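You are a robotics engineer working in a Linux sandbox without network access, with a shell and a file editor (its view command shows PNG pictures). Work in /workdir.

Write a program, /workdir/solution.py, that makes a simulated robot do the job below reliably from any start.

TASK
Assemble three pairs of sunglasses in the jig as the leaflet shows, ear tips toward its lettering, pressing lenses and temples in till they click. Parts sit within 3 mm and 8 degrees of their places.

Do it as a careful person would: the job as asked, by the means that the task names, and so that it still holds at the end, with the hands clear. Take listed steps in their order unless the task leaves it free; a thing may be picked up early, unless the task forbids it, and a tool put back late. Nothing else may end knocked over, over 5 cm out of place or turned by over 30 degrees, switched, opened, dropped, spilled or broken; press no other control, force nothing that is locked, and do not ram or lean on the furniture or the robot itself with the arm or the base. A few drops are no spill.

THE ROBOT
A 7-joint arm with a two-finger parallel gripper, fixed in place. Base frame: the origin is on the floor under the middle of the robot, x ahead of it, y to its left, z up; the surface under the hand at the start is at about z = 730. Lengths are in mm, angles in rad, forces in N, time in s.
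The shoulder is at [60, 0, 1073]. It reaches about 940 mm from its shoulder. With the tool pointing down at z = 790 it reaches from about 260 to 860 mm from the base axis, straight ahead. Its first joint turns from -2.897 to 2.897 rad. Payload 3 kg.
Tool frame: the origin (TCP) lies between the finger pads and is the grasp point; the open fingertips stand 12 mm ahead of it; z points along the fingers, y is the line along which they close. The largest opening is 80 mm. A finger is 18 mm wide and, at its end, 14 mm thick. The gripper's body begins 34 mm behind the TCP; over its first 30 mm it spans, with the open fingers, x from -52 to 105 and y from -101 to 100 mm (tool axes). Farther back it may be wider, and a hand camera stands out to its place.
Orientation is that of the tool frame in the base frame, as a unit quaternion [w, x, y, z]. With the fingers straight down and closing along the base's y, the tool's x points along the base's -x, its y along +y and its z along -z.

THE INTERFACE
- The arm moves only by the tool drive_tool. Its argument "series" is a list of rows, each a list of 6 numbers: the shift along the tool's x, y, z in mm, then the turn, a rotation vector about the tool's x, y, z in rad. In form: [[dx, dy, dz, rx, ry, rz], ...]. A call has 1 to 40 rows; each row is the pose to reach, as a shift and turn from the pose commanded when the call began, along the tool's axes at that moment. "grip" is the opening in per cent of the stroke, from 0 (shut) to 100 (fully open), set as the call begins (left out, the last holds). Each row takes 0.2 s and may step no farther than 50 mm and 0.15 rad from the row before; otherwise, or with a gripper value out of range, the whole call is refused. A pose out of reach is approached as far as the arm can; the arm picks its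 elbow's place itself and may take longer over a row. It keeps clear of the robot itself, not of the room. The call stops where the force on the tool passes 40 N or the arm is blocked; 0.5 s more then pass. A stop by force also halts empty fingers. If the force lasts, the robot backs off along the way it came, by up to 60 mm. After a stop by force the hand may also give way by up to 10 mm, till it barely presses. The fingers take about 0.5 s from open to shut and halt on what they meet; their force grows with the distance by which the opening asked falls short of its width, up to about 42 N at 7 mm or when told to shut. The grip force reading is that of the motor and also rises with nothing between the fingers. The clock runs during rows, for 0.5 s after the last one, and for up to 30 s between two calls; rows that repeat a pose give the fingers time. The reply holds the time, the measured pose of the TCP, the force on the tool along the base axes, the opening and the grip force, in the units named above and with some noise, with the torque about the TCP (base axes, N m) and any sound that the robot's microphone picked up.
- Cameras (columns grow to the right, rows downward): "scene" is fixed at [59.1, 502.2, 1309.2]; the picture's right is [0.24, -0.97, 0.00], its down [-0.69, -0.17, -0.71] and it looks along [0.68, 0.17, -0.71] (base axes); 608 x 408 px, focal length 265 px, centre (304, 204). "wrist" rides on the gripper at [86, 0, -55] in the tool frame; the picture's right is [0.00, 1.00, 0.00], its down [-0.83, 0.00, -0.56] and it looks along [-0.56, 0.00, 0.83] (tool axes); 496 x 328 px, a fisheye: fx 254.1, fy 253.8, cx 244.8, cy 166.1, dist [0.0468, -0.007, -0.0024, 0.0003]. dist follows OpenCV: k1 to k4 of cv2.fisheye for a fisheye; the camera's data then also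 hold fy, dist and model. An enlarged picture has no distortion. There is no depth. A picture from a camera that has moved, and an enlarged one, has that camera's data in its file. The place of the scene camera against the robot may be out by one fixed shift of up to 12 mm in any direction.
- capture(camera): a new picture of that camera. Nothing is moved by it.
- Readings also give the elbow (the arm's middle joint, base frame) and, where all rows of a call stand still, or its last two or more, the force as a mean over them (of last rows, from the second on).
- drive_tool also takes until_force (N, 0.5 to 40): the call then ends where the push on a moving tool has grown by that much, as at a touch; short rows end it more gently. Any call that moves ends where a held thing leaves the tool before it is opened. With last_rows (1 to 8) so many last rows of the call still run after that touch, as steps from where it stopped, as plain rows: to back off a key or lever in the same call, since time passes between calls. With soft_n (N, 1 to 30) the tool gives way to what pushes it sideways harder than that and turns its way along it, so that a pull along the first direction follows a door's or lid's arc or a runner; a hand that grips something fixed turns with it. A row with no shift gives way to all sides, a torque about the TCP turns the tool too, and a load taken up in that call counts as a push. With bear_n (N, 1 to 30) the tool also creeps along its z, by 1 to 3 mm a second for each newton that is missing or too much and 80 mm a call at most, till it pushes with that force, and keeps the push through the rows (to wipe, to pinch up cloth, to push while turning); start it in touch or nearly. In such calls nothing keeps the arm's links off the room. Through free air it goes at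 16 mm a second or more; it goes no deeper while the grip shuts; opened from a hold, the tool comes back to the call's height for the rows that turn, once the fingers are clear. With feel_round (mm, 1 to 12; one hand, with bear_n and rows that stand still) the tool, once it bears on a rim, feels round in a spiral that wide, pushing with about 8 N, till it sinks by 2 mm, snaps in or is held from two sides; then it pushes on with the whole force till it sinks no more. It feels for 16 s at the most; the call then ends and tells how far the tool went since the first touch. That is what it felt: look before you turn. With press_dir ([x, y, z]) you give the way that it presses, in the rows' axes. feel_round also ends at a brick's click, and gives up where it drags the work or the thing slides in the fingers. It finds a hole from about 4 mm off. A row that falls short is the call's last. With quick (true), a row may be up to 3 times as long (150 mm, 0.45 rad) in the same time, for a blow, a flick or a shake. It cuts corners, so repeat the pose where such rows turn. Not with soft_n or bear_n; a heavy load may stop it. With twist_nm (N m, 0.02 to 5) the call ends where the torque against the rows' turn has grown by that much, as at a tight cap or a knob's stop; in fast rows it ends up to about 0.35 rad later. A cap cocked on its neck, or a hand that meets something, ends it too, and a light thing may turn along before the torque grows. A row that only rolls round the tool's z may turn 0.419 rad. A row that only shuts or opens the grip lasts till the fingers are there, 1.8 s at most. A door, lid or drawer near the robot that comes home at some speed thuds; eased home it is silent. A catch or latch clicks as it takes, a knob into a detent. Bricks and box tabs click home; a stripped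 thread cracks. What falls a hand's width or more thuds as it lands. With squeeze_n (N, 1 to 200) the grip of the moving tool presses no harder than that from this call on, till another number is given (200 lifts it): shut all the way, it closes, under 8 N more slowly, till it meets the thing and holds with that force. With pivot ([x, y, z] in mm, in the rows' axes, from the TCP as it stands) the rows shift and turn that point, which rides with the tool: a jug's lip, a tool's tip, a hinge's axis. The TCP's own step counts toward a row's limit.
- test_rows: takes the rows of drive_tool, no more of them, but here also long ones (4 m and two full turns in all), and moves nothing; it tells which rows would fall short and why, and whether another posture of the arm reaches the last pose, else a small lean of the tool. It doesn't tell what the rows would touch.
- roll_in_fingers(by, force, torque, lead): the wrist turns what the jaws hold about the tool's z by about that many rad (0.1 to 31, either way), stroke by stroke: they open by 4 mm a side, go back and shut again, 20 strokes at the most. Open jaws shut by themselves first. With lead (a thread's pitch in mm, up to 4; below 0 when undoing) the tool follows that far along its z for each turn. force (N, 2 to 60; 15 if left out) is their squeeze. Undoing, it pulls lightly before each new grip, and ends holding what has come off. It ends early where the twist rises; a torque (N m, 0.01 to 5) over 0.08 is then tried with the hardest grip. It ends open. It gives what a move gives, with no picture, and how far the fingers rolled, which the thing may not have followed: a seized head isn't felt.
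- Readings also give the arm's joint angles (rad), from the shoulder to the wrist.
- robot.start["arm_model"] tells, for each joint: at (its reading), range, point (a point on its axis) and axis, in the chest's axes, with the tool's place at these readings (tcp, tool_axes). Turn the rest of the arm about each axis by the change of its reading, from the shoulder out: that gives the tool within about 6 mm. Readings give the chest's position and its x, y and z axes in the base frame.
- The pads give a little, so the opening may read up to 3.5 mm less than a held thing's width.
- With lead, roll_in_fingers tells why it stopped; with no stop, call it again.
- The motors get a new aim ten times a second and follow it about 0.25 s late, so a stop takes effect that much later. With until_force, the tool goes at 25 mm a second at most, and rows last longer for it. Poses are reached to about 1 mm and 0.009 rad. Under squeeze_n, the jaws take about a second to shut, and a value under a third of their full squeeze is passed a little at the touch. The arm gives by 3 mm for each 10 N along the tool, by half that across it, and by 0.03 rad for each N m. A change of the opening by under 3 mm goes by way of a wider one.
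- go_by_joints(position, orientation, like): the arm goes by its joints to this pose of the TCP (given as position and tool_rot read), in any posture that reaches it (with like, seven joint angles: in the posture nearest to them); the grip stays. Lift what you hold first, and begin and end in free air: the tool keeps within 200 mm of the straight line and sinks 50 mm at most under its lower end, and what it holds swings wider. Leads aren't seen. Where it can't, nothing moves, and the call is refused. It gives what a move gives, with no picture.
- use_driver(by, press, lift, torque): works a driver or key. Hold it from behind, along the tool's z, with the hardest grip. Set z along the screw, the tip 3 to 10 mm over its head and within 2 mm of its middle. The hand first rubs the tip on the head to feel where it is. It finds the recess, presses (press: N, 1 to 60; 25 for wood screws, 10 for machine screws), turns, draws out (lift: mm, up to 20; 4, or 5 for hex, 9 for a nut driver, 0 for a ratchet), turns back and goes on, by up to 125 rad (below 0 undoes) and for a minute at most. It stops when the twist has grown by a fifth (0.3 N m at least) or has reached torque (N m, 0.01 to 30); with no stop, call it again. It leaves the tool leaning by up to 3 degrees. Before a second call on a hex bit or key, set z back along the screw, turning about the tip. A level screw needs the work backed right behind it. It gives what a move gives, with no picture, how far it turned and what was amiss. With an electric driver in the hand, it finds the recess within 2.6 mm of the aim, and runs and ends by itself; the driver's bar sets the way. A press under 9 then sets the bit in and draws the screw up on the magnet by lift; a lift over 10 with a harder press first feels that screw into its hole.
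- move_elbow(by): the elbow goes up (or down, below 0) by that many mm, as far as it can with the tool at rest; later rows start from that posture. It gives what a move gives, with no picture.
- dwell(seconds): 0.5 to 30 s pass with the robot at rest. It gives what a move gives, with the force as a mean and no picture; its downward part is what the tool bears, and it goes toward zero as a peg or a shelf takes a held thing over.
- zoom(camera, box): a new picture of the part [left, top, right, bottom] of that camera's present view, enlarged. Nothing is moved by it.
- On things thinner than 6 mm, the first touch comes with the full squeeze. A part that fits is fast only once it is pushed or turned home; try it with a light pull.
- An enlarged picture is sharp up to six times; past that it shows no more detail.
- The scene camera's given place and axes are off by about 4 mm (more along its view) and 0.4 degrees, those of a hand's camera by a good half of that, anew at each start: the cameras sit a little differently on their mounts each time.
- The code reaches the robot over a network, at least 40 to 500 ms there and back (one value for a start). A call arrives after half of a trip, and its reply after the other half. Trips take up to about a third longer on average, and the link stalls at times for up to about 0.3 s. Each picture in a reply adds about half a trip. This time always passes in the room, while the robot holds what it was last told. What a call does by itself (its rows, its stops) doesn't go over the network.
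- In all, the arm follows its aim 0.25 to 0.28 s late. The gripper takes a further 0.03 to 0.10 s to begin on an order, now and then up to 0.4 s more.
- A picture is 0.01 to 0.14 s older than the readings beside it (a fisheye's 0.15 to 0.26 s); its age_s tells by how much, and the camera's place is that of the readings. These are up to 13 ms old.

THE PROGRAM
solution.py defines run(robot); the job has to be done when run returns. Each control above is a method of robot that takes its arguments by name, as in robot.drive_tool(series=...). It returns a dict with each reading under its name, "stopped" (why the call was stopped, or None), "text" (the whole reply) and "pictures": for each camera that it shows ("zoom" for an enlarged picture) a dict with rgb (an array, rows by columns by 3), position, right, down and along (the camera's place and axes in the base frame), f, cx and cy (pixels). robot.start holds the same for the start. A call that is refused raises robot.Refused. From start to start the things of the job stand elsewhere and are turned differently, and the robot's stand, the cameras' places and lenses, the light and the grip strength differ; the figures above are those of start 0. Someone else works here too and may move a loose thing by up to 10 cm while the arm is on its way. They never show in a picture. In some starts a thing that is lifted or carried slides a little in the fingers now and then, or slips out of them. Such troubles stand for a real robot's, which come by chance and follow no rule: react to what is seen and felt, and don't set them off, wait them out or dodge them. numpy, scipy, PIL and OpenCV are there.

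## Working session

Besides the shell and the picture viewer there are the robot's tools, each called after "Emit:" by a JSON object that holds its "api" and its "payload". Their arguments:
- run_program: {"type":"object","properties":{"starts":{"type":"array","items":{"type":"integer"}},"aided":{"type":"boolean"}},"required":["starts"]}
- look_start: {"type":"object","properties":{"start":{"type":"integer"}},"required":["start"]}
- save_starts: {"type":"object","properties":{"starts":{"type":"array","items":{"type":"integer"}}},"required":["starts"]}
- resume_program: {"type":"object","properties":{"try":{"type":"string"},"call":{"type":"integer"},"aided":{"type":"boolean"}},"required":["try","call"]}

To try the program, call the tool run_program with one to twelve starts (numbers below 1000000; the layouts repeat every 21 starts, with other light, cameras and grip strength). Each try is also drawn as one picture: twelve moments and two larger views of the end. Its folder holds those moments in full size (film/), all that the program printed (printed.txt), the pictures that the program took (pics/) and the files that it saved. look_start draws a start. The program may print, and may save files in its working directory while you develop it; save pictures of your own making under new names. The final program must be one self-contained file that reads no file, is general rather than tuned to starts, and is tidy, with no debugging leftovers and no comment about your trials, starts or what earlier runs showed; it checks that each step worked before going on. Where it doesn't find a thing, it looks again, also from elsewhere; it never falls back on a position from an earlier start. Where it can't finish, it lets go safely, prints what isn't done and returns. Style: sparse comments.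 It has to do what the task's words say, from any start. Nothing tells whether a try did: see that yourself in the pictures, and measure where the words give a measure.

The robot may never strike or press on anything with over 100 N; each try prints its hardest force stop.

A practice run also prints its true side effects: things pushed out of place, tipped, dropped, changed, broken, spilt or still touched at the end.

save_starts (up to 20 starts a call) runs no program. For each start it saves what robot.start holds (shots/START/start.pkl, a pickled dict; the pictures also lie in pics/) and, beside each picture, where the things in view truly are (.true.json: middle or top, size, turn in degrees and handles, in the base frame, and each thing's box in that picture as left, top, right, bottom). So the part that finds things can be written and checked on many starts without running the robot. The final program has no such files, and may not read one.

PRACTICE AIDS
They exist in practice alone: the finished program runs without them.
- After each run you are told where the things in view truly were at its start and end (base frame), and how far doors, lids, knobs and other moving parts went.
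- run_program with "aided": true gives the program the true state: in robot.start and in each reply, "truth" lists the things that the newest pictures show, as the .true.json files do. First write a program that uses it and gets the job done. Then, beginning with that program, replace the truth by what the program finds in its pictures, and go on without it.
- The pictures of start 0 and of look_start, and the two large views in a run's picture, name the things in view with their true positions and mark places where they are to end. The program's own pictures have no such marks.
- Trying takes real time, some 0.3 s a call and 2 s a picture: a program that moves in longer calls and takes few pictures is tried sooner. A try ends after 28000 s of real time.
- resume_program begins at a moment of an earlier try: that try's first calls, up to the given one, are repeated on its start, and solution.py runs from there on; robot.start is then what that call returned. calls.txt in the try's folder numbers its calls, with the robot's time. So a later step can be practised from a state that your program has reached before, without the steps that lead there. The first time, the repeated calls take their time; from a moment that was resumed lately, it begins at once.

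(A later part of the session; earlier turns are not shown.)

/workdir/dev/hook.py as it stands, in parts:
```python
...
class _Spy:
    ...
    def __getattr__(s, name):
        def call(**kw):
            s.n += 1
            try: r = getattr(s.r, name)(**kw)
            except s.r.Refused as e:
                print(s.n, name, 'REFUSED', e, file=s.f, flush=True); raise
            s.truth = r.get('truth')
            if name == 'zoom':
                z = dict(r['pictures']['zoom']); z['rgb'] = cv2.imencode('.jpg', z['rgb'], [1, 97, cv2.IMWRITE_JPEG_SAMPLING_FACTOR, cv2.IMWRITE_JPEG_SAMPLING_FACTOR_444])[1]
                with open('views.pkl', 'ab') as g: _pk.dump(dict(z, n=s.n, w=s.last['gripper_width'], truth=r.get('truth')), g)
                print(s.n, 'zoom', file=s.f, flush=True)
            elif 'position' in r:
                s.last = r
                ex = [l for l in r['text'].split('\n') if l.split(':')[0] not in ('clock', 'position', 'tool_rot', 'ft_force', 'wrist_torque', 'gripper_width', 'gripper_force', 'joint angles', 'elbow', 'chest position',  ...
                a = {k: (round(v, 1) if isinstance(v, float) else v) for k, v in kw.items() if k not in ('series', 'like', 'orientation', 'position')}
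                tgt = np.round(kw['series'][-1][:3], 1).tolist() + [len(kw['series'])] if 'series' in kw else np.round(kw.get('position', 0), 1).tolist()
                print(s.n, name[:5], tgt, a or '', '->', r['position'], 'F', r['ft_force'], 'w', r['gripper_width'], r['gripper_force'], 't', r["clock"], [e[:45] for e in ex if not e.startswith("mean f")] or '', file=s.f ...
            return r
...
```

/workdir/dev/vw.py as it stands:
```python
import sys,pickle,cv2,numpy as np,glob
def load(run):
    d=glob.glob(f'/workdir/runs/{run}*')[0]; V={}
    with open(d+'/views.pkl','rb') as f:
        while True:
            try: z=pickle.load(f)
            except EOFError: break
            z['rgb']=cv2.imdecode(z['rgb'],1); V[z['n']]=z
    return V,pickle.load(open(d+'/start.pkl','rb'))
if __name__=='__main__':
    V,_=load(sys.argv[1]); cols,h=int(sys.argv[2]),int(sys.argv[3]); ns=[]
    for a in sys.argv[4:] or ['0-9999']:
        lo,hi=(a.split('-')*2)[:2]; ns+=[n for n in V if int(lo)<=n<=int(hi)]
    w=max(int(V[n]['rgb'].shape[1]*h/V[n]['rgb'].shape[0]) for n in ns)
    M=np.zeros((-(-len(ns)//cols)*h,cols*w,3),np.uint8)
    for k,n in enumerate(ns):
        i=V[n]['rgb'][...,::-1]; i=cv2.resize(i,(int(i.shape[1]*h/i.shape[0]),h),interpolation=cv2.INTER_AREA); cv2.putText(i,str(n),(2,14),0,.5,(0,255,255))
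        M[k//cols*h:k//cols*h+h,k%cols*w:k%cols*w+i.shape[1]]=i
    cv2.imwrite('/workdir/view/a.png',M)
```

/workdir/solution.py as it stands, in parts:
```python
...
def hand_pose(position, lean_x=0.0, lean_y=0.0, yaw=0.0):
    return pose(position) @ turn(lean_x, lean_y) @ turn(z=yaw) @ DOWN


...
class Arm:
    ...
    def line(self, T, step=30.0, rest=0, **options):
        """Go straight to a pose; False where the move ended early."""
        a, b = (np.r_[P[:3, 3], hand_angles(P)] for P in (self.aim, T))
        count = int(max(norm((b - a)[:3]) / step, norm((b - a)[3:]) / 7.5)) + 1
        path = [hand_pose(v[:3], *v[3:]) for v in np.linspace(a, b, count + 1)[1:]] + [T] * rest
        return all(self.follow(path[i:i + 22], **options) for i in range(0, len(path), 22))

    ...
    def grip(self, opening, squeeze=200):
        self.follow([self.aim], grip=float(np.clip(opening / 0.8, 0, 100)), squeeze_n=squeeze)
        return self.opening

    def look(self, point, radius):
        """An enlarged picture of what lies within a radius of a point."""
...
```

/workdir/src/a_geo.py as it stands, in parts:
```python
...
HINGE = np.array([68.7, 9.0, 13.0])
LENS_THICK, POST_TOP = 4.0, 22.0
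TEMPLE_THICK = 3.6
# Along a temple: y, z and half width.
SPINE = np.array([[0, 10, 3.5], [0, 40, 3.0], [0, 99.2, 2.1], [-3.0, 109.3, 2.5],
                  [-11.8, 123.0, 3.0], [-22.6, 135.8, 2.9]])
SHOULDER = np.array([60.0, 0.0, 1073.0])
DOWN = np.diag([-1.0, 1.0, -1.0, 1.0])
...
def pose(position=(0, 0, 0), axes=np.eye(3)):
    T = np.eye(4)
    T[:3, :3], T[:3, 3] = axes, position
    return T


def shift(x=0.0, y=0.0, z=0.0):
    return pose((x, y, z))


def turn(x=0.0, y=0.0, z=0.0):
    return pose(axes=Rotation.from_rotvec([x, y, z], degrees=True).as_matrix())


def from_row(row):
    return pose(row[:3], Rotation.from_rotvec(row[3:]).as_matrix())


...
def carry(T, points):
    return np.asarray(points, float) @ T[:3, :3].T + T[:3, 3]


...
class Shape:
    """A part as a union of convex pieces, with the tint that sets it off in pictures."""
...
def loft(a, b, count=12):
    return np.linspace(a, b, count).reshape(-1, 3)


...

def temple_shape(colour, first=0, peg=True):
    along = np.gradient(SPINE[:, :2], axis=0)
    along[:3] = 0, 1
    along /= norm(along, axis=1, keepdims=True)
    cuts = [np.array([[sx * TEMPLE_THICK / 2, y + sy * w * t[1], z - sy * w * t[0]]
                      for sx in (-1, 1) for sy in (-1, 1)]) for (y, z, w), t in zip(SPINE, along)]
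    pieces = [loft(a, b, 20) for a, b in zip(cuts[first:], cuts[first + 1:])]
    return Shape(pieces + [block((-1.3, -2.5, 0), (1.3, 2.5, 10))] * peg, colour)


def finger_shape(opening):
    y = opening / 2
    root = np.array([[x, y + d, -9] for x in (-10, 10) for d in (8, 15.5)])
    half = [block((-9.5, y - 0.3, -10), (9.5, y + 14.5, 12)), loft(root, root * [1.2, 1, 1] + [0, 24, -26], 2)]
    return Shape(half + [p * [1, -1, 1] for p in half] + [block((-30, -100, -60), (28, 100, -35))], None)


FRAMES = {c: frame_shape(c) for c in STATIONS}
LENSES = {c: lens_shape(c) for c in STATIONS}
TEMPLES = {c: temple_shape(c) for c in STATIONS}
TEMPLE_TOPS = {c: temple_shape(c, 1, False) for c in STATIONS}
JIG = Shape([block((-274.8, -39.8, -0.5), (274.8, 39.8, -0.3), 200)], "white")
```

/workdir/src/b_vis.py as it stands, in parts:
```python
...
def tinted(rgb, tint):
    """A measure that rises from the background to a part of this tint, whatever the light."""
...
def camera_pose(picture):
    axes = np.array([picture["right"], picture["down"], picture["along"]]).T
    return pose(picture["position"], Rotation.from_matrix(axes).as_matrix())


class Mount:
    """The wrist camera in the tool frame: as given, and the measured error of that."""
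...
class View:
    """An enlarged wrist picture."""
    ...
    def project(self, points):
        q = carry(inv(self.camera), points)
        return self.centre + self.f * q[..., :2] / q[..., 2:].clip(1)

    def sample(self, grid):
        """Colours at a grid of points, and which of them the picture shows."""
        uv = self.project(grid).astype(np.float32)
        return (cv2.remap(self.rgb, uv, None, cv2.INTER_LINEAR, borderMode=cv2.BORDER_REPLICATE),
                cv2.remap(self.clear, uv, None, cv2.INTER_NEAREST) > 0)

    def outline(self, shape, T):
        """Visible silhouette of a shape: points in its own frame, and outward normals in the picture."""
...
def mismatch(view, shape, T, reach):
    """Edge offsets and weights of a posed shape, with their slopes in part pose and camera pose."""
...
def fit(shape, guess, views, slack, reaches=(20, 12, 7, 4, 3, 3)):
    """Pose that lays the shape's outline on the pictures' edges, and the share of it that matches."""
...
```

View /workdir/start0/pics/000_wrist.png

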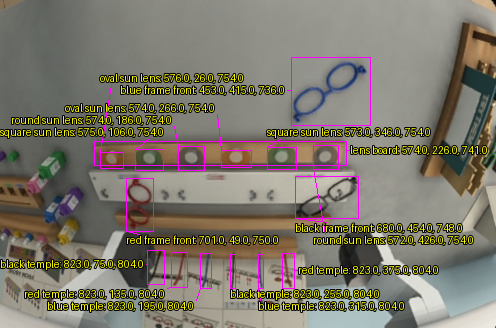

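```bash
cd /workdir && python dev/vw.py 011 5 330 && cat runs/011_start0/trace.txt | head -30 | cut -c1-170; cat dev/eng.py | head -60
```

```text
2 dwell 0 {'seconds': 0.5} -> [653.6, 155.5, 912.1] F [-0.2, 0.3, 0.5] w 13.8 0.0 t 194.3 
3 drive [-7.3, -0.1, -29.1, 2] {'grip': 100} -> [652.7, 156.2, 942.5] F [0.8, -0.3, -0.1] w 79.4 0.1 t 195.5 
4 drive [-0.6, -89.3, 43.9, 15]  -> [665.3, 66.8, 899.3] F [0.3, -0.5, 0.2] w 79.4 0.1 t 199.2 
5 zoom
6 zoom
7 drive [-24.8, 63.6, 9.0, 9]  -> [600.9, 93.9, 901.5] F [-0.2, -0.1, 0.3] w 79.4 0.0 t 202.4 
8 zoom
9 zoom
10 drive [-24.8, 63.6, 9.0, 9]  -> [573.9, 157.9, 901.4] F [0.6, 0.7, 0.0] w 79.4 0.1 t 205.6 
11 zoom
12 zoom
13 drive [-24.8, 63.6, 9.0, 9]  -> [601.7, 220.6, 901.1] F [0.8, 0.2, -0.3] w 79.4 0.0 t 208.7 
14 zoom
15 zoom
16 drive [-15.3, 51.6, 5.6, 7]  -> [649.2, 246.8, 901.5] F [-0.4, 0.5, 0.2] w 79.4 0.0 t 211.5 
17 zoom
18 zoom
19 drive [-17.0, -52.0, -15.1, 11]  -> [599.8, 226.7, 920.9] F [0.8, -0.7, 0.6] w 79.4 0.1 t 215.1 
20 drive [-80.0, 15.0, 5.0, 5]  -> [681.1, 239.5, 913.6] F [0.0, -0.7, 0.2] w 79.4 0.1 t 216.8 
21 zoom
22 drive [112.8, 0.0, 41.0, 8]  -> [561.1, 242.3, 914.8] F [-0.3, -0.2, 0.4] w 79.4 0.0 t 219.5 
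23 zoom
24 drive [-81.1, 37.6, 29.5, 12]  -> [646.4, 279.3, 916.8] F [-0.3, -0.2, -0.1] w 79.4 0.1 t 223.0 
25 zoom
# cpu 0.27719169299999996 wall 35.89446496963501
import numpy as np, cv2, pickle
from scipy.spatial import cKDTree
from scipy.spatial.transform import Rotation as Rot
from scipy.ndimage import gaussian_filter1d
rad=np.radians
def rot(v): return Rot.from_rotvec(v).as_matrix()
def pose(p=(0,0,0),R=np.eye(3)):
    T=np.eye(4);T[:3,:3]=R;T[:3,3]=p;return T
def nudge(v): return pose(v[:3],rot(v[3:]))
def carry(T,P): return np.asarray(P,float)@T[:3,:3].T+T[:3,3]
inv=np.linalg.inv
class View:
    def __init__(s,d):
        s.rgb=d['rgb'].astype(np.float32); s.f=d['f']; s.c=np.array([d['cx'],d['cy']])-0.5
        s.nom=pose(d['position'],Rot.from_matrix(np.array([d['right'],d['down'],d['along']]).T).as_matrix()); s.T=s.nom; s.d=d
    def project(s,P):
        q=carry(inv(s.T),P); return s.c+s.f*q[...,:2]/q[...,2:]
    def at(s,uv,z):
        d=s.T[:3,:3]@np.r_[(np.array(uv)-s.c)/s.f,1]; return s.T[:3,3]+d*(z-s.T[2,3])/d[2]
def oval(a,b,n,grow=0,k=48):
    t=np.arange(k)*2*np.pi/k; c,s=np.cos(t),np.sin(t)
    r=(abs(c)**n+abs(s)**n)**(-1/n); x,y=r*c,r*s
    return np.c_[(a+grow)*x,(b+grow)*y]
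def box(lo,hi,r=0):
    lo,hi=np.minimum(lo,hi),np.maximum(lo,hi)
    S=np.array([[i,j,k] for i in(-1,1) for j in(-1,1) for k in(-1,1)]);c=(lo+hi)/2;h=(hi-lo)/2
    return np.vstack([c+S*(h-r*(1-e))*(1-k*f) for e in np.eye(3) for f in np.eye(3) if e@f==0 for k in(0,.25,.5,.75,1)])
def outline(pieces,T,v,gap=5):
    M=inv(v.T)@T
    Q=carry(M,np.vstack(pieces)); uv=v.c+v.f*Q[:,:2]/Q[:,2:]
    lo=np.maximum(uv.min(0)-3,-5); hi=np.minimum(uv.max(0)+3,501); S=4
    if (hi-lo<4).any(): return np.zeros((0,3)),np.zeros((0,2)),np.zeros((0,2))
    m=np.zeros(((hi-lo)*S).astype(int)[::-1],np.uint8)
    for p in np.split(np.round((uv-lo)*S*16).astype(np.int32),np.cumsum([len(p) for p in pieces])[:-1]):
        cv2.fillConvexPoly(m,cv2.convexHull(p),1,shift=4)
    U,N=[np.zeros((0,2))],[np.zeros((0,2))]
    for c in cv2.findContours(m,cv2.RETR_LIST,cv2.CHAIN_APPROX_NONE)[0]:
        if len(c)<60: continue
        c=c[:,0].astype(float); t=gaussian_filter1d(c,6,axis=0,order=1,mode='wrap')[::gap*S]
        U.append(gaussian_filter1d(c,3,axis=0,mode='wrap')[::gap*S]/S+lo); N.append(np.c_[-t[:,1],t[:,0]]/(np.linalg.norm(t,axis=1,keepdims=True)+1e-9))
    U,N=np.vstack(U),np.vstack(N); ok=((U>3)&(U<492)).all(1); U,N=U[ok],N[ok]
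    z=Q[cKDTree(uv).query(U)[1],2:]
    return carry(inv(M),np.c_[(U-v.c)/v.f*z,z]),U,N
def tint(rgb,name):
    L=np.log(rgb+12); r,g,b=L[...,0],L[...,1],L[...,2]
    return {'blue':b-r,'red':(r-g)-(g-b).clip(0),'black':-(r+g)/2,'green':g-r,'orange':r-b,'grey':-r,'white':b}[name]
def edges(v,U,N,name,reach):
    s=np.arange(-reach-3,reach+3.1,0.5); t=np.c_[-N[:,1],N[:,0]]
    prof=0
    for k in(-1,0,1):
        P=((U+k*t)[:,None]+s[:,None]*N[:,None]).astype(np.float32)
        prof=prof+cv2.remap(v.rgb,P[...,0],P[...,1],cv2.INTER_LINEAR,borderMode=cv2.BORDER_REPLICATE)/3
    g=-2*gaussian_filter1d(tint(prof,name),2,axis=1,order=1)
    m=np.linalg.norm(gaussian_filter1d(prof,1.6,axis=1,order=1),axis=2)
    sc=np.sqrt(g.clip(0)*m)*np.exp(-0.5*(s/reach)**2)*(abs(s)<=reach)
    i=sc.argmax(1).clip(4,len(s)-5); r=np.arange(len(U)); st=g[r,i]
    i=i-2+m[r[:,None],i[:,None]+np.arange(-2,3)].argmax(1)
    a,b,c=m[r,i-1],m[r,i],m[r,i+1]
    return s[i]+0.25*((a-c)/np.minimum(a-2*b+c,-1e-6)).clip(-1,1),st
def draw(v,pieces,T,im=None,col=(0,255,0)):
```

View /workdir/view/a.png

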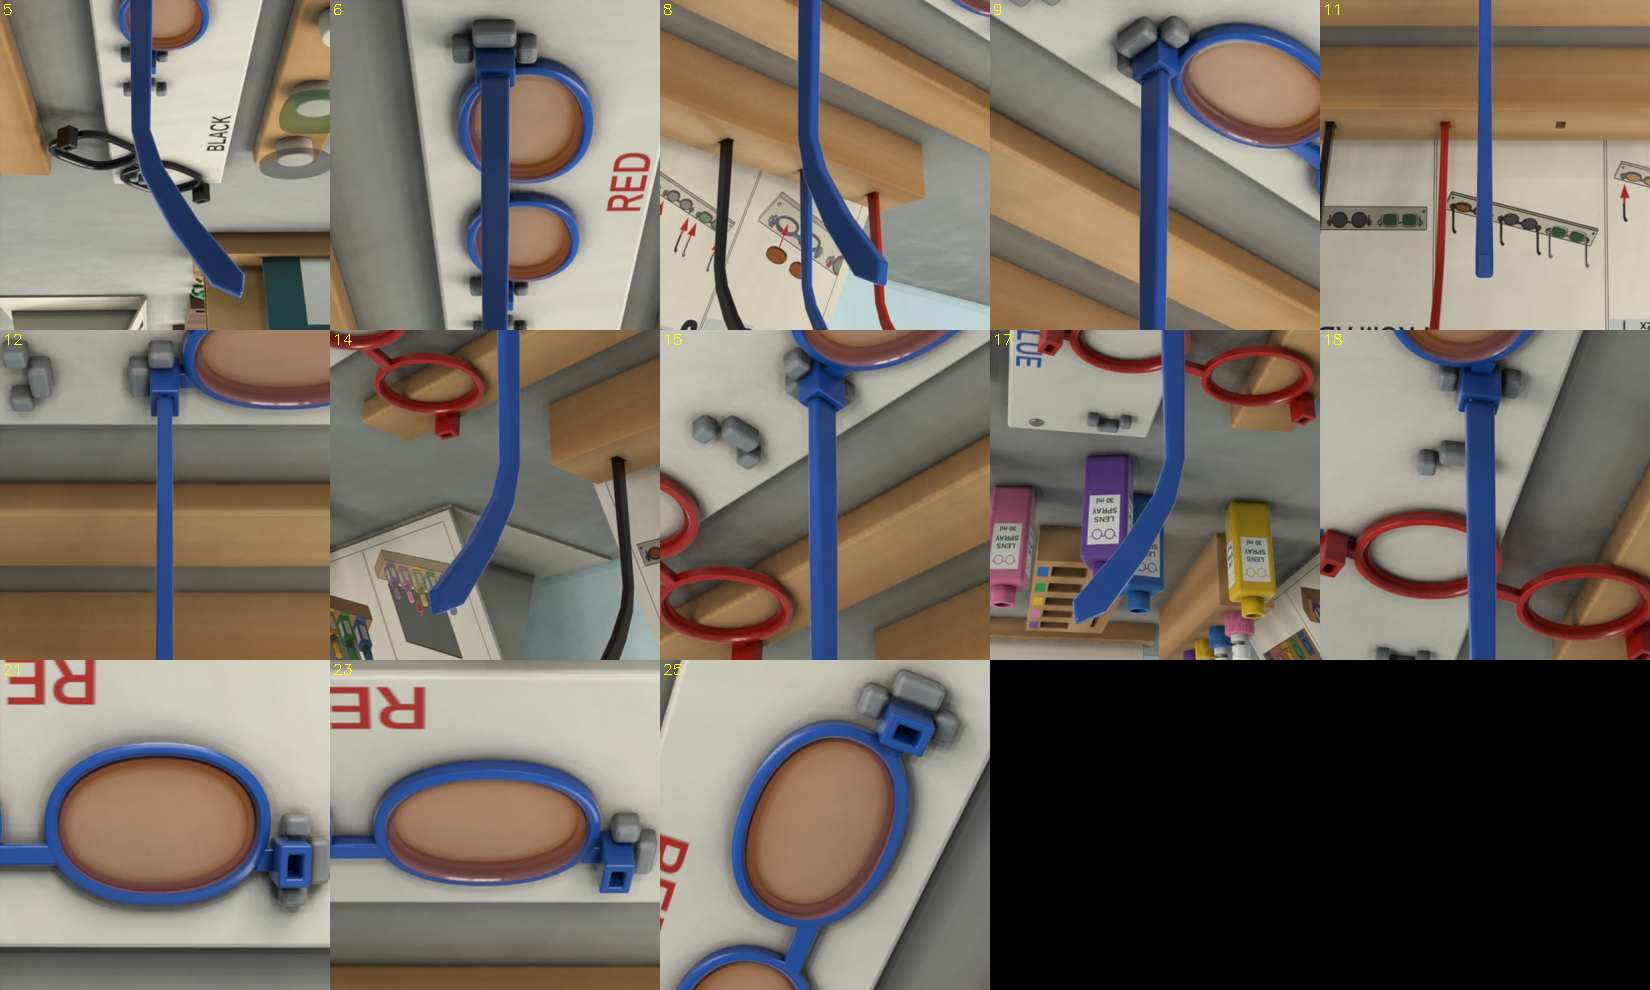

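```bash
cd /workdir && cat > dev/lib.py <<'EOF'
import glob,sys,pickle,json
sys.path.insert(0,'/workdir/dev')
from vw import load
for _f in sorted(glob.glob('/workdir/src/*.py')): exec(compile(open(_f).read(),_f,'exec'))
def P6(T): return np.round(T[:3, 3], 2).tolist(), np.round(Rotation.from_matrix(T[:3, :3]).as_euler('ZYX', degrees=True), 2).tolist()
def views_of(run,err=None):
    V,start=load(run)
    w,x,y,z=start['tool_rot']; at=pose(start['position'],Rotation.from_quat([x,y,z,w]).as_matrix())
    if 'wrist' not in start['pictures']:
        start=pickle.load(open('/workdir/shots/0/start.pkl','rb')); w,x,y,z=start['tool_rot']; at=pose(start['position'],Rotation.from_quat([x,y,z,w]).as_matrix())
    m=Mount(inv(at)@camera_pose(start['pictures']['wrist']))
    if err is not None: m.error=from_row(np.array(err))
    return {n:View(v,m,v['w']) for n,v in V.items()},m,V
ERR0=[-0.72,1.75,2.5,0.0047,-0.0028,0.002]
def draw(v,items,im=None):
    im=v.rgb[...,::-1].astype(np.uint8).copy() if im is None else im
    for k,(shape,T) in enumerate(items):
        p,n=v.outline(shape,T)
        if len(p):
            for u in v.project(carry(T,p)): cv2.circle(im,tuple(int(a) for a in np.round(u*8)),6,(0,255,0),-1,cv2.LINE_AA,3)
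    return im
def show(ims,cols,h=None,out='/workdir/view/a.png'):
    h=h or ims[0].shape[0]
    ims=[cv2.resize(i,(int(i.shape[1]*h/i.shape[0]),h),interpolation=cv2.INTER_AREA) for i in ims]
    w=max(i.shape[1] for i in ims); M=np.zeros((-(-len(ims)//cols)*h,cols*w,3),np.uint8)
    for k,i in enumerate(ims): M[k//cols*h:k//cols*h+h,k%cols*w:k%cols*w+i.shape[1]]=i if i.ndim==3 else i[...,None]
    cv2.imwrite(out,M)
EOF
cat > dev/t1.py <<'EOF'
exec(open('/workdir/dev/lib.py').read())
V,m,_=views_of('011',ERR0)
F,s=fit(FRAMES['blue'],shift(660.5,225,742)@turn(z=-90),[V[k] for k in (6,21,23,25)],(3,3,3,3,3,3)); print(P6(F),s, carry(F,HINGE))
F,s=fit(FRAMES['blue'],shift(660.5,225,742)@turn(z=-90),[V[k] for k in (6,21,23,25)],(3,3,.01,.01,.01,3)); print(P6(F),s, carry(F,HINGE))
E=F@shift(*HINGE)@shift(z=-7)
ims=[]
ys=np.arange(-32,8,.125); zs=np.arange(141,0,-.125)
for ks,X in(((5,6),1.8),((17,18),-1.8),((8,9),1.8),((14,15),-1.8)):
    g=carry(E,np.stack(np.broadcast_arrays(X,ys[None],zs[:,None]),-1)); im=0
    for k in ks[::-1]:
        rgb,ok=V[k].sample(g); im=np.where(ok[...,None],rgb,im)
    im=im[...,::-1].astype(np.uint8).copy()
    t=tinted(im[...,::-1].astype(np.float32),'blue')
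    for z in (10,20,30,45,60,75,90,95,98,100,102,105,110,115,120,125,130,133,135,136):
        r=t[int((141-z)*8)]>0.4; 
        if r.any(): print(z,(round(ys[r][0],1),round(ys[r][-1],1)),end=' ')
    print()
    for z in range(0,141,10): im[min(int((141-z)*8),len(im)-1),::3]=0,255,255
    for y in range(-30,8,5): im[::3,int((y+32)*8)]=0,255,255
    ims.append(im)
show(ims,4)
EOF
python dev/t1.py | sed 's/np.float64//g; s/((/(/g; s/), (/,/g; s/))/)/g'
```

```text
([659.28, 224.45, 741.36], [-89.96, 0.12, 0.03]) 0.6845135014936855 [668.31718974 155.72621088 754.22398159]
([659.1, 224.4, 741.99], [-89.91, -0.0, 0.0]) 0.6109874710165822 [668.21032646 155.71404292 754.99696017]
10 (-23.8,6.9) 20 (-25.8,7.9) 30 (-24.6,7.9) 45 (-3.4,3.4) 60 (-20.1,6.8) 75 (-4.0,2.9) 90 (-2.4,2.5) 95 (-2.2,2.4) 98 (-3.1,1.8) 100 (-3.8,1.4) 102 (-4.4,0.9) 105 (-5.5,0.2) 110 (-8.2,-1.6) 115 (-11.4,-4.2) 120 (-14.5,-6.9) 125 (-18.6,-10.2) 130 (-22.8,-13.8) 133 (-31.2,-15.9) 135 (-32.0,-17.6) 136 (-32.0,-20.0) 
10 (-5.9,4.5) 20 (-3.8,3.8) 30 (-3.8,3.6) 45 (-3.5,3.4) 60 (-3.4,3.1) 75 (-3.0,3.0) 90 (-2.6,2.6) 95 (-2.6,2.6) 98 (-3.1,2.0) 100 (-3.8,1.6) 102 (-4.4,1.1) 105 (-5.2,0.4) 110 (-10.8,-1.5) 115 (-11.2,-3.1) 120 (-14.5,-3.1) 125 (-18.8,-3.1) 130 (-22.4,-4.6) 133 (-24.6,-6.6) 135 (-24.2,-17.6) 136 (-24.0,-19.8) 
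10 (-31.6,3.4) 20 (-12.1,3.5) 30 (-16.5,3.4) 45 (-28.5,3.0) 60 (-6.2,2.6) 75 (-5.9,2.4) 90 (-5.6,2.0) 95 (-5.5,1.9) 98 (-5.8,1.2) 100 (-6.4,0.8) 102 (-7.0,0.2) 105 (-8.0,0.8) 110 (-10.4,0.5) 115 (-13.5,0.4) 120 (-16.6,0.2) 125 (-20.6,0.0) 130 (-24.5,-0.4) 133 (-27.2,-0.5) 135 (-27.2,-0.9) 136 (-27.0,-1.0) 
10 (-10.0,3.8) 20 (-6.4,3.9) 30 (-6.2,3.8) 45 (-6.0,3.5) 60 (-6.0,3.0) 75 (-5.6,2.9) 90 (-5.4,2.5) 95 (-5.2,2.4) 98 (-5.5,1.8) 100 (-6.1,1.2) 102 (-6.6,0.9) 105 (-7.6,0.1) 110 (-10.1,-1.9) 115 (-13.1,-4.5) 120 (-16.1,-7.0) 125 (-19.9,-10.5) 130 (-24.1,-14.1) 133 (-26.6,-16.1) 135 (-26.8,-18.8) 136 (-26.5,-21.0) 
```

View /workdir/view/a.png

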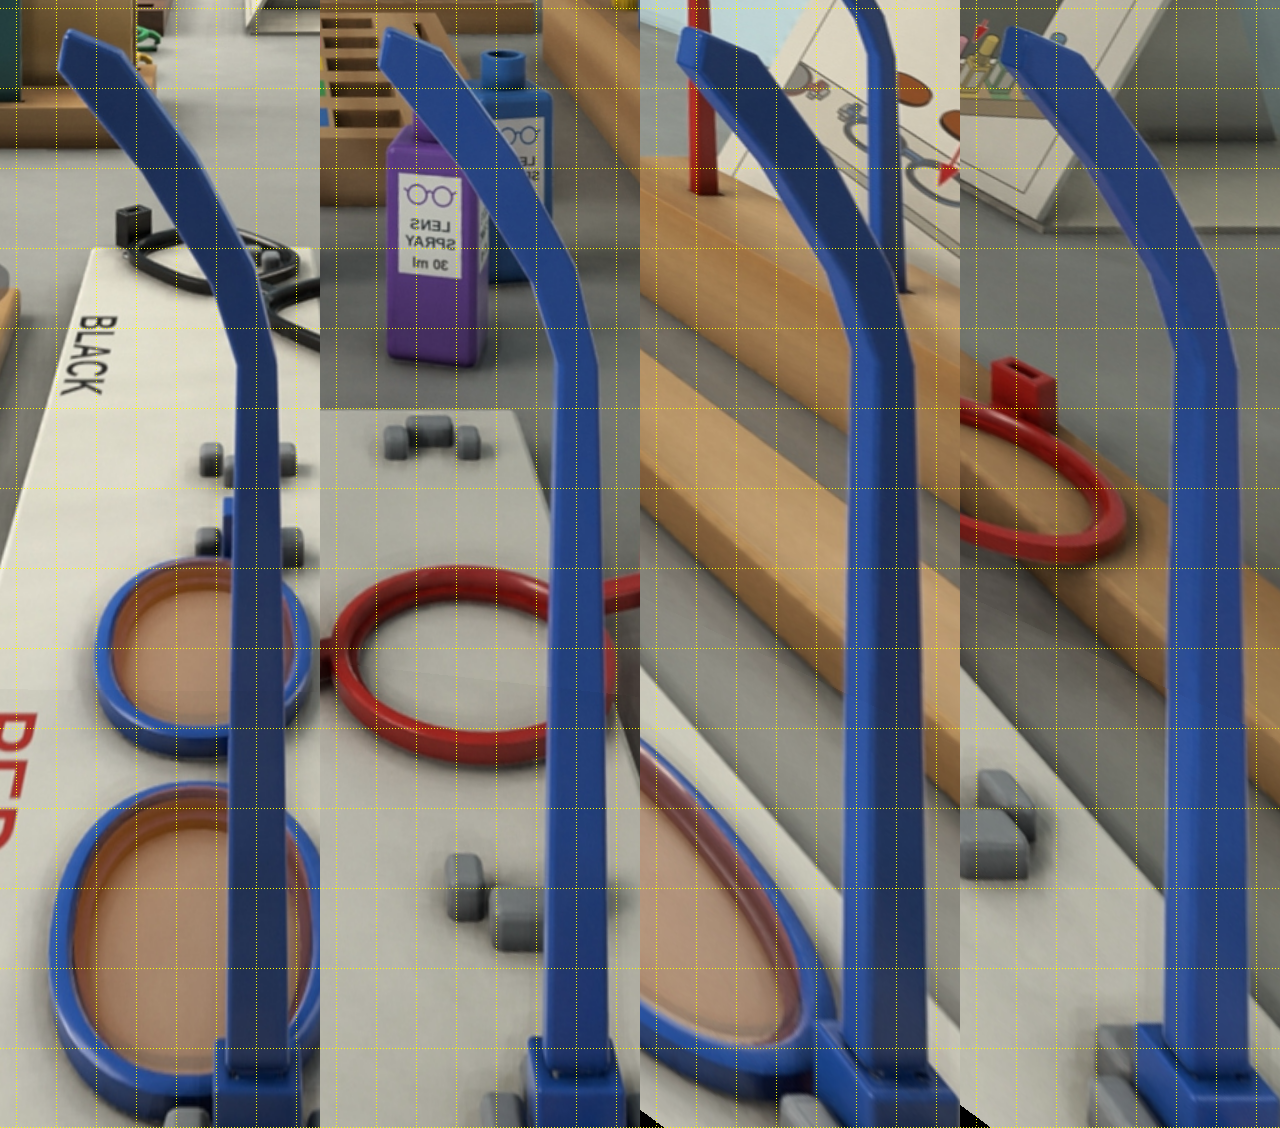

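```bash
cd /workdir && python - <<'EOF'
import re
s=open('src/a_geo.py').read()
a=s.index('# Along a temple'); b=s.index('SHOULDER')
s=s[:a]+'''PEG = 7.0
# Cuts across a temple, from its foot up: y and z of the inner edge, then of the outer edge.
TEMPLE_CUTS = np.array([[-3.9, 7.3, 3.9, 7.3], [-3.35, 40, 3.35, 40], [-2.4, 95.5, 2.4, 95.5],
                        [-5.6, 105, -0.4, 107.9], [-12.9, 117.9, -7.3, 122], [-21.2, 128.4, -16.9, 134.4],
                        [-24.5, 132.6, -23.5, 137.1]])
'''+s[b:]
a=s.index('def temple_shape'); b=s.index('def finger_shape')
s=s[:a]+'''def temple_shape(colour, first):
    cuts = [np.array([[side * TEMPLE_THICK / 2, *edge] for side in (-1, 1) for edge in (cut[:2], cut[2:])])
            for cut in TEMPLE_CUTS[first:]]
    return Shape([loft(a, b, 20) for a, b in zip(cuts, cuts[1:])], colour)


'''+s[b:]
s=s.replace("temple_shape(c) for","temple_shape(c, 0) for").replace("temple_shape(c, 1, False)","temple_shape(c, 1)")
open('src/a_geo.py','w').write(s)
EOF
cat > dev/t1.py <<'EOF'
exec(open('/workdir/dev/lib.py').read())
V,m,_=views_of('011',ERR0)
E=shift(668.2,155.7,748)@turn(z=-90)
ks=(5,6,8,9,11,12,14,15,17,18)
E,s=fit(TEMPLES['blue'],E,[V[k] for k in ks],(3,3,3,3,3,3),(10,6,4,3,3)); print(P6(E),s)
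for k in ks:
    p,n=V[k].outline(TEMPLES['blue'],E); o,w,J,_=mismatch(V[k],TEMPLES['blue'],E,5); mm=o/norm(J[:,:3],axis=1)
    print(k,[(z,round(float(np.median(mm[(p[:,2]>z)&(p[:,2]<z+20)&(n[:,0]>0)])+np.median(mm[(p[:,2]>z)&(p[:,2]<z+20)&(n[:,0]<0)])),2)) for z in range(10,130,20) if ((p[:,2]>z)&(p[:,2]<z+20)).sum()>8])
V,m,_=views_of('009',ERR0); print(list(V))
V2,m,_=views_of('010',ERR0); print(list(V2))
show([draw(V[k],[]) for k in list(V)[-4:]]+[draw(V2[k],[]) for k in list(V2)[-3:]],4,400)
EOF
python dev/t1.py; grep -n "#" runs/009_start0/trace.txt | tail -3 | cut -c1-250
```

```text
([668.47, 155.89, 747.61], [-90.23, 0.03, 0.05]) 0.834007035644336
5 [(50, 0.34), (70, 0.26), (90, -0.28), (110, -0.55)]
6 [(10, 0.06), (30, 0.24), (50, 0.36), (70, 0.16)]
8 [(50, -0.22), (70, -0.37), (90, -0.48), (110, -0.69)]
9 [(10, -0.46), (30, -0.36), (50, -0.21), (70, -0.35)]
11 [(50, 0.17), (70, 0.17), (90, 0.22), (110, 0.23)]
12 [(10, 0.14), (30, 0.21), (50, 0.16), (70, 0.17)]
14 [(50, -0.23), (70, -0.41), (90, -0.59), (110, -0.7)]
15 [(10, -0.44), (30, -0.43), (50, -0.17), (70, -0.36)]
17 [(50, 0.22), (70, -0.41), (90, -0.36), (110, -0.49)]
18 [(10, -0.55), (30, -0.33), (50, 0.23), (70, -0.39)]
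[2, 4, 6, 10, 12, 14, 18, 23, 25, 34, 37, 40, 51, 53, 62, 65, 68, 79, 84, 90, 91, 92]
[7, 8, 49, 51, 57]
94:# lens pressed ([0.25, -0.3, 0.64], [1.07, 1.01, 0.36]) 0.9821323323411639 [([660.0, 259.0, 746.0], -90.0, 0, [744.0, 748.0]), ([660.0, 190.0, 746.0], -90.0, 0, [744.0, 748.0])]
105:# temple ([669.43, 156.35, 760.63], [-89.9, -0.13, -0.75]) [([823.0, 315.0, 804.0], -90.0, 2, [735.0, 873.0]), ([661.0, 157.0, 830.0], -90.0, 1, [762.0, 899.0])]
109:# cpu 0.9500620929999999 wall 118.29502725601196
```

View /workdir/view/a.png

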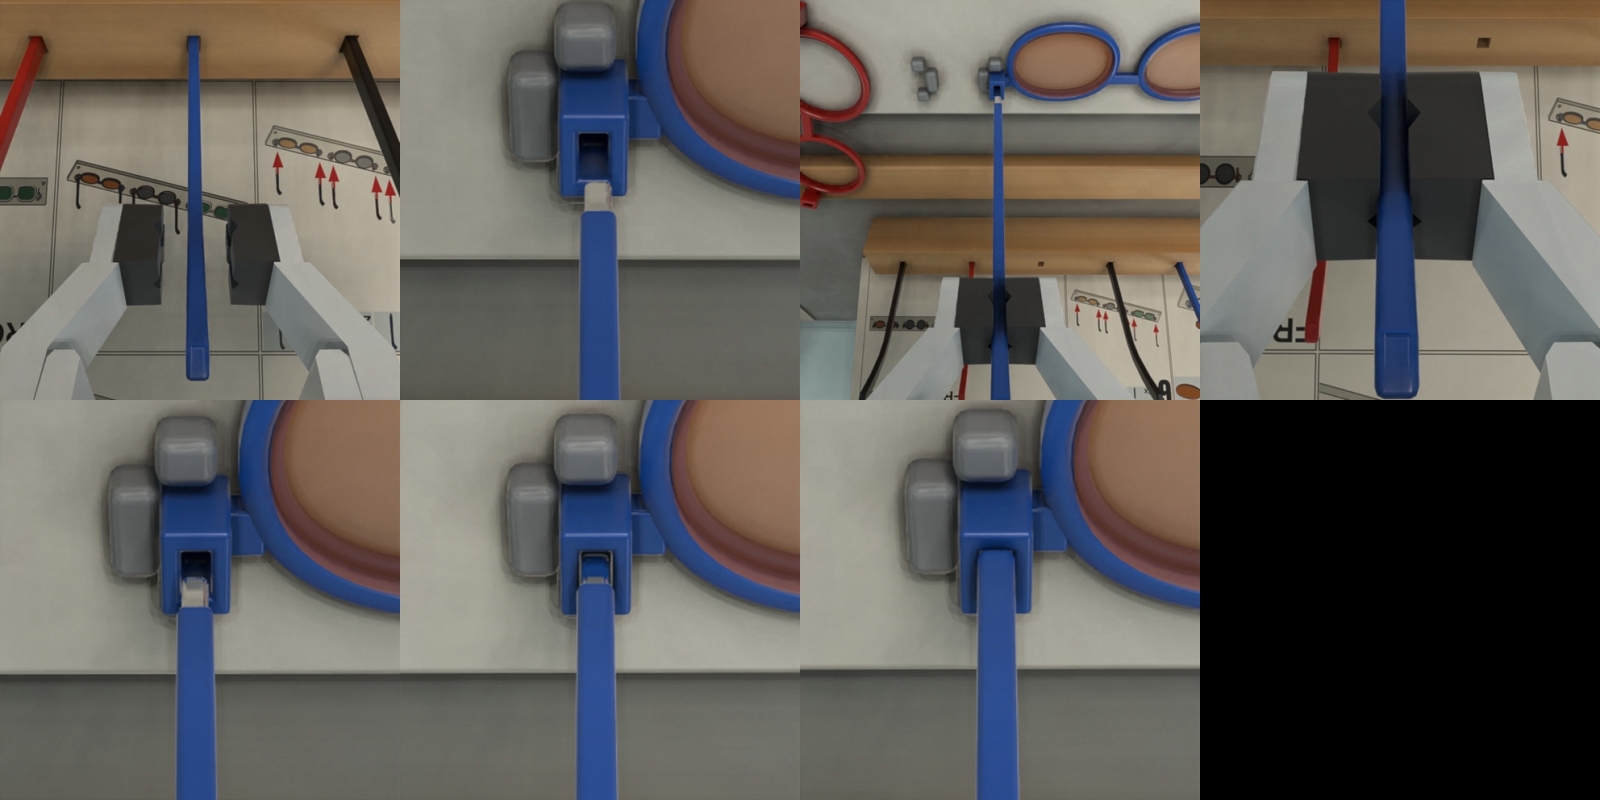

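```bash
cd /workdir && python - <<'EOF'
s=open('src/a_geo.py').read()
s=s.replace("TEMPLE_THICK = 3.6\nPEG = 7.0","TEMPLE_THICK, PEG = 3.8, 7.0")
a=s.index('def temple_shape'); b=s.index('def finger_shape')
s=s[:a]+'''def temple_shape(colour, first):
    cuts = []
    for inner, outer in TEMPLE_CUTS[first:].reshape(-1, 2, 2):
        cuts.append([[side * (TEMPLE_THICK / 2 - inset), *(inner + t * (outer - inner))]
                     for side in (-1, 1) for t, inset in ((0, 0.45), (0.07, 0), (0.93, 0), (1, 0.45))])
    return Shape([loft(a, b, 20) for a, b in zip(cuts, cuts[1:])], colour)


'''+s[b:]
open('src/a_geo.py','w').write(s)
import pickle
for i in range(20):
    s=pickle.load(open(f'shots/{i}/start.pkl','rb')); print(i,s['position'],s['chest position'],end=' | ')
print(s.keys())
EOF
cat > dev/exp4.py <<'EOF'
def run(robot):
    A=Arm(robot)
    A.grip(80)
    for radius,z,lean,bearings in((480,1060,0,(46,32,18,4,-10,-24)),(670,1030,15,(-20,-8,4,16,28,40))):
        for b in bearings:
            T=turn(z=b)@hand_pose((radius,0,z),0,lean)
            A.line(T,step=45,rest=1)
            A.look(carry(A.at,(-75,0,310)),205)
    import json
    th=[t for v in _all() for t in v if t['name']=='lens board']
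    B=shift(*th[0]['centre'][:2],756)
    for yaw,lx,ly in((0,0,22),(0,0,-22),(-70,0,0),(90,0,0),(160,0,0)):
        A.line(hand_pose(B[:3,3],lx,ly,yaw)@shift(-20,0,-90),step=45,rest=1)
        A.look(B[:3,3],75)
def _all():
    with open('views.pkl','rb') as f:
        while True:
            try: yield _pk.load(f)['truth']
            except EOFError: return
EOF
cat src/[abc]*.py dev/exp4.py dev/hook.py > solution.py
```

```text
0 [419.5, 282.7, 1076.2] [0.0, 0.1, 1072.9] | 1 [419.5, 244.0, 1012.0] [0.1, -0.0, 1073.0] | 2 [536.7, -93.8, 1009.7] [-0.0, 0.1, 1073.0] | 3 [466.9, 132.1, 1040.3] [-0.0, 0.2, 1073.2] | 4 [264.3, 418.8, 990.9] [0.1, -0.1, 1073.0] | 5 [278.8, 406.9, 1003.5] [-0.3, 0.1, 1072.9] | 6 [498.0, 95.5, 973.3] [0.0, -0.2, 1072.9] | 7 [486.1, 163.2, 1013.7] [-0.1, -0.1, 1073.0] | 8 [521.9, -67.7, 1024.8] [0.0, -0.1, 1073.0] | 9 [449.6, -280.5, 994.5] [-0.1, 0.0, 1072.8] | 10 [357.7, 430.5, 1018.0] [0.0, -0.2, 1073.2] | 11 [359.9, -103.8, 1073.3] [0.0, 0.1, 1073.0] | 12 [437.8, -172.3, 1011.2] [0.1, -0.2, 1073.1] | 13 [472.8, 210.2, 971.4] [0.0, 0.1, 1072.9] | 14 [455.9, 242.1, 1008.9] [0.1, 0.1, 1073.0] | 15 [463.2, 158.8, 1034.1] [-0.1, 0.1, 1072.9] | 16 [393.0, 398.7, 1009.0] [0.1, 0.0, 1073.1] | 17 [455.8, 286.4, 1055.7] [-0.0, -0.0, 1073.2] | 18 [382.0, 85.9, 1060.8] [-0.1, -0.1, 1073.1] | 19 [509.8, -110.1, 1025.2] [0.1, -0.0, 1073.1] | dict_keys(['stopped', 'text', 'clock', 'position', 'tool_rot', 'ft_force', 'wrist_torque', 'gripper_width', 'gripper_force', 'joint angles', 'elbow', 'chest position', 'chest axes', 'pictures', 'arm_model'])
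```

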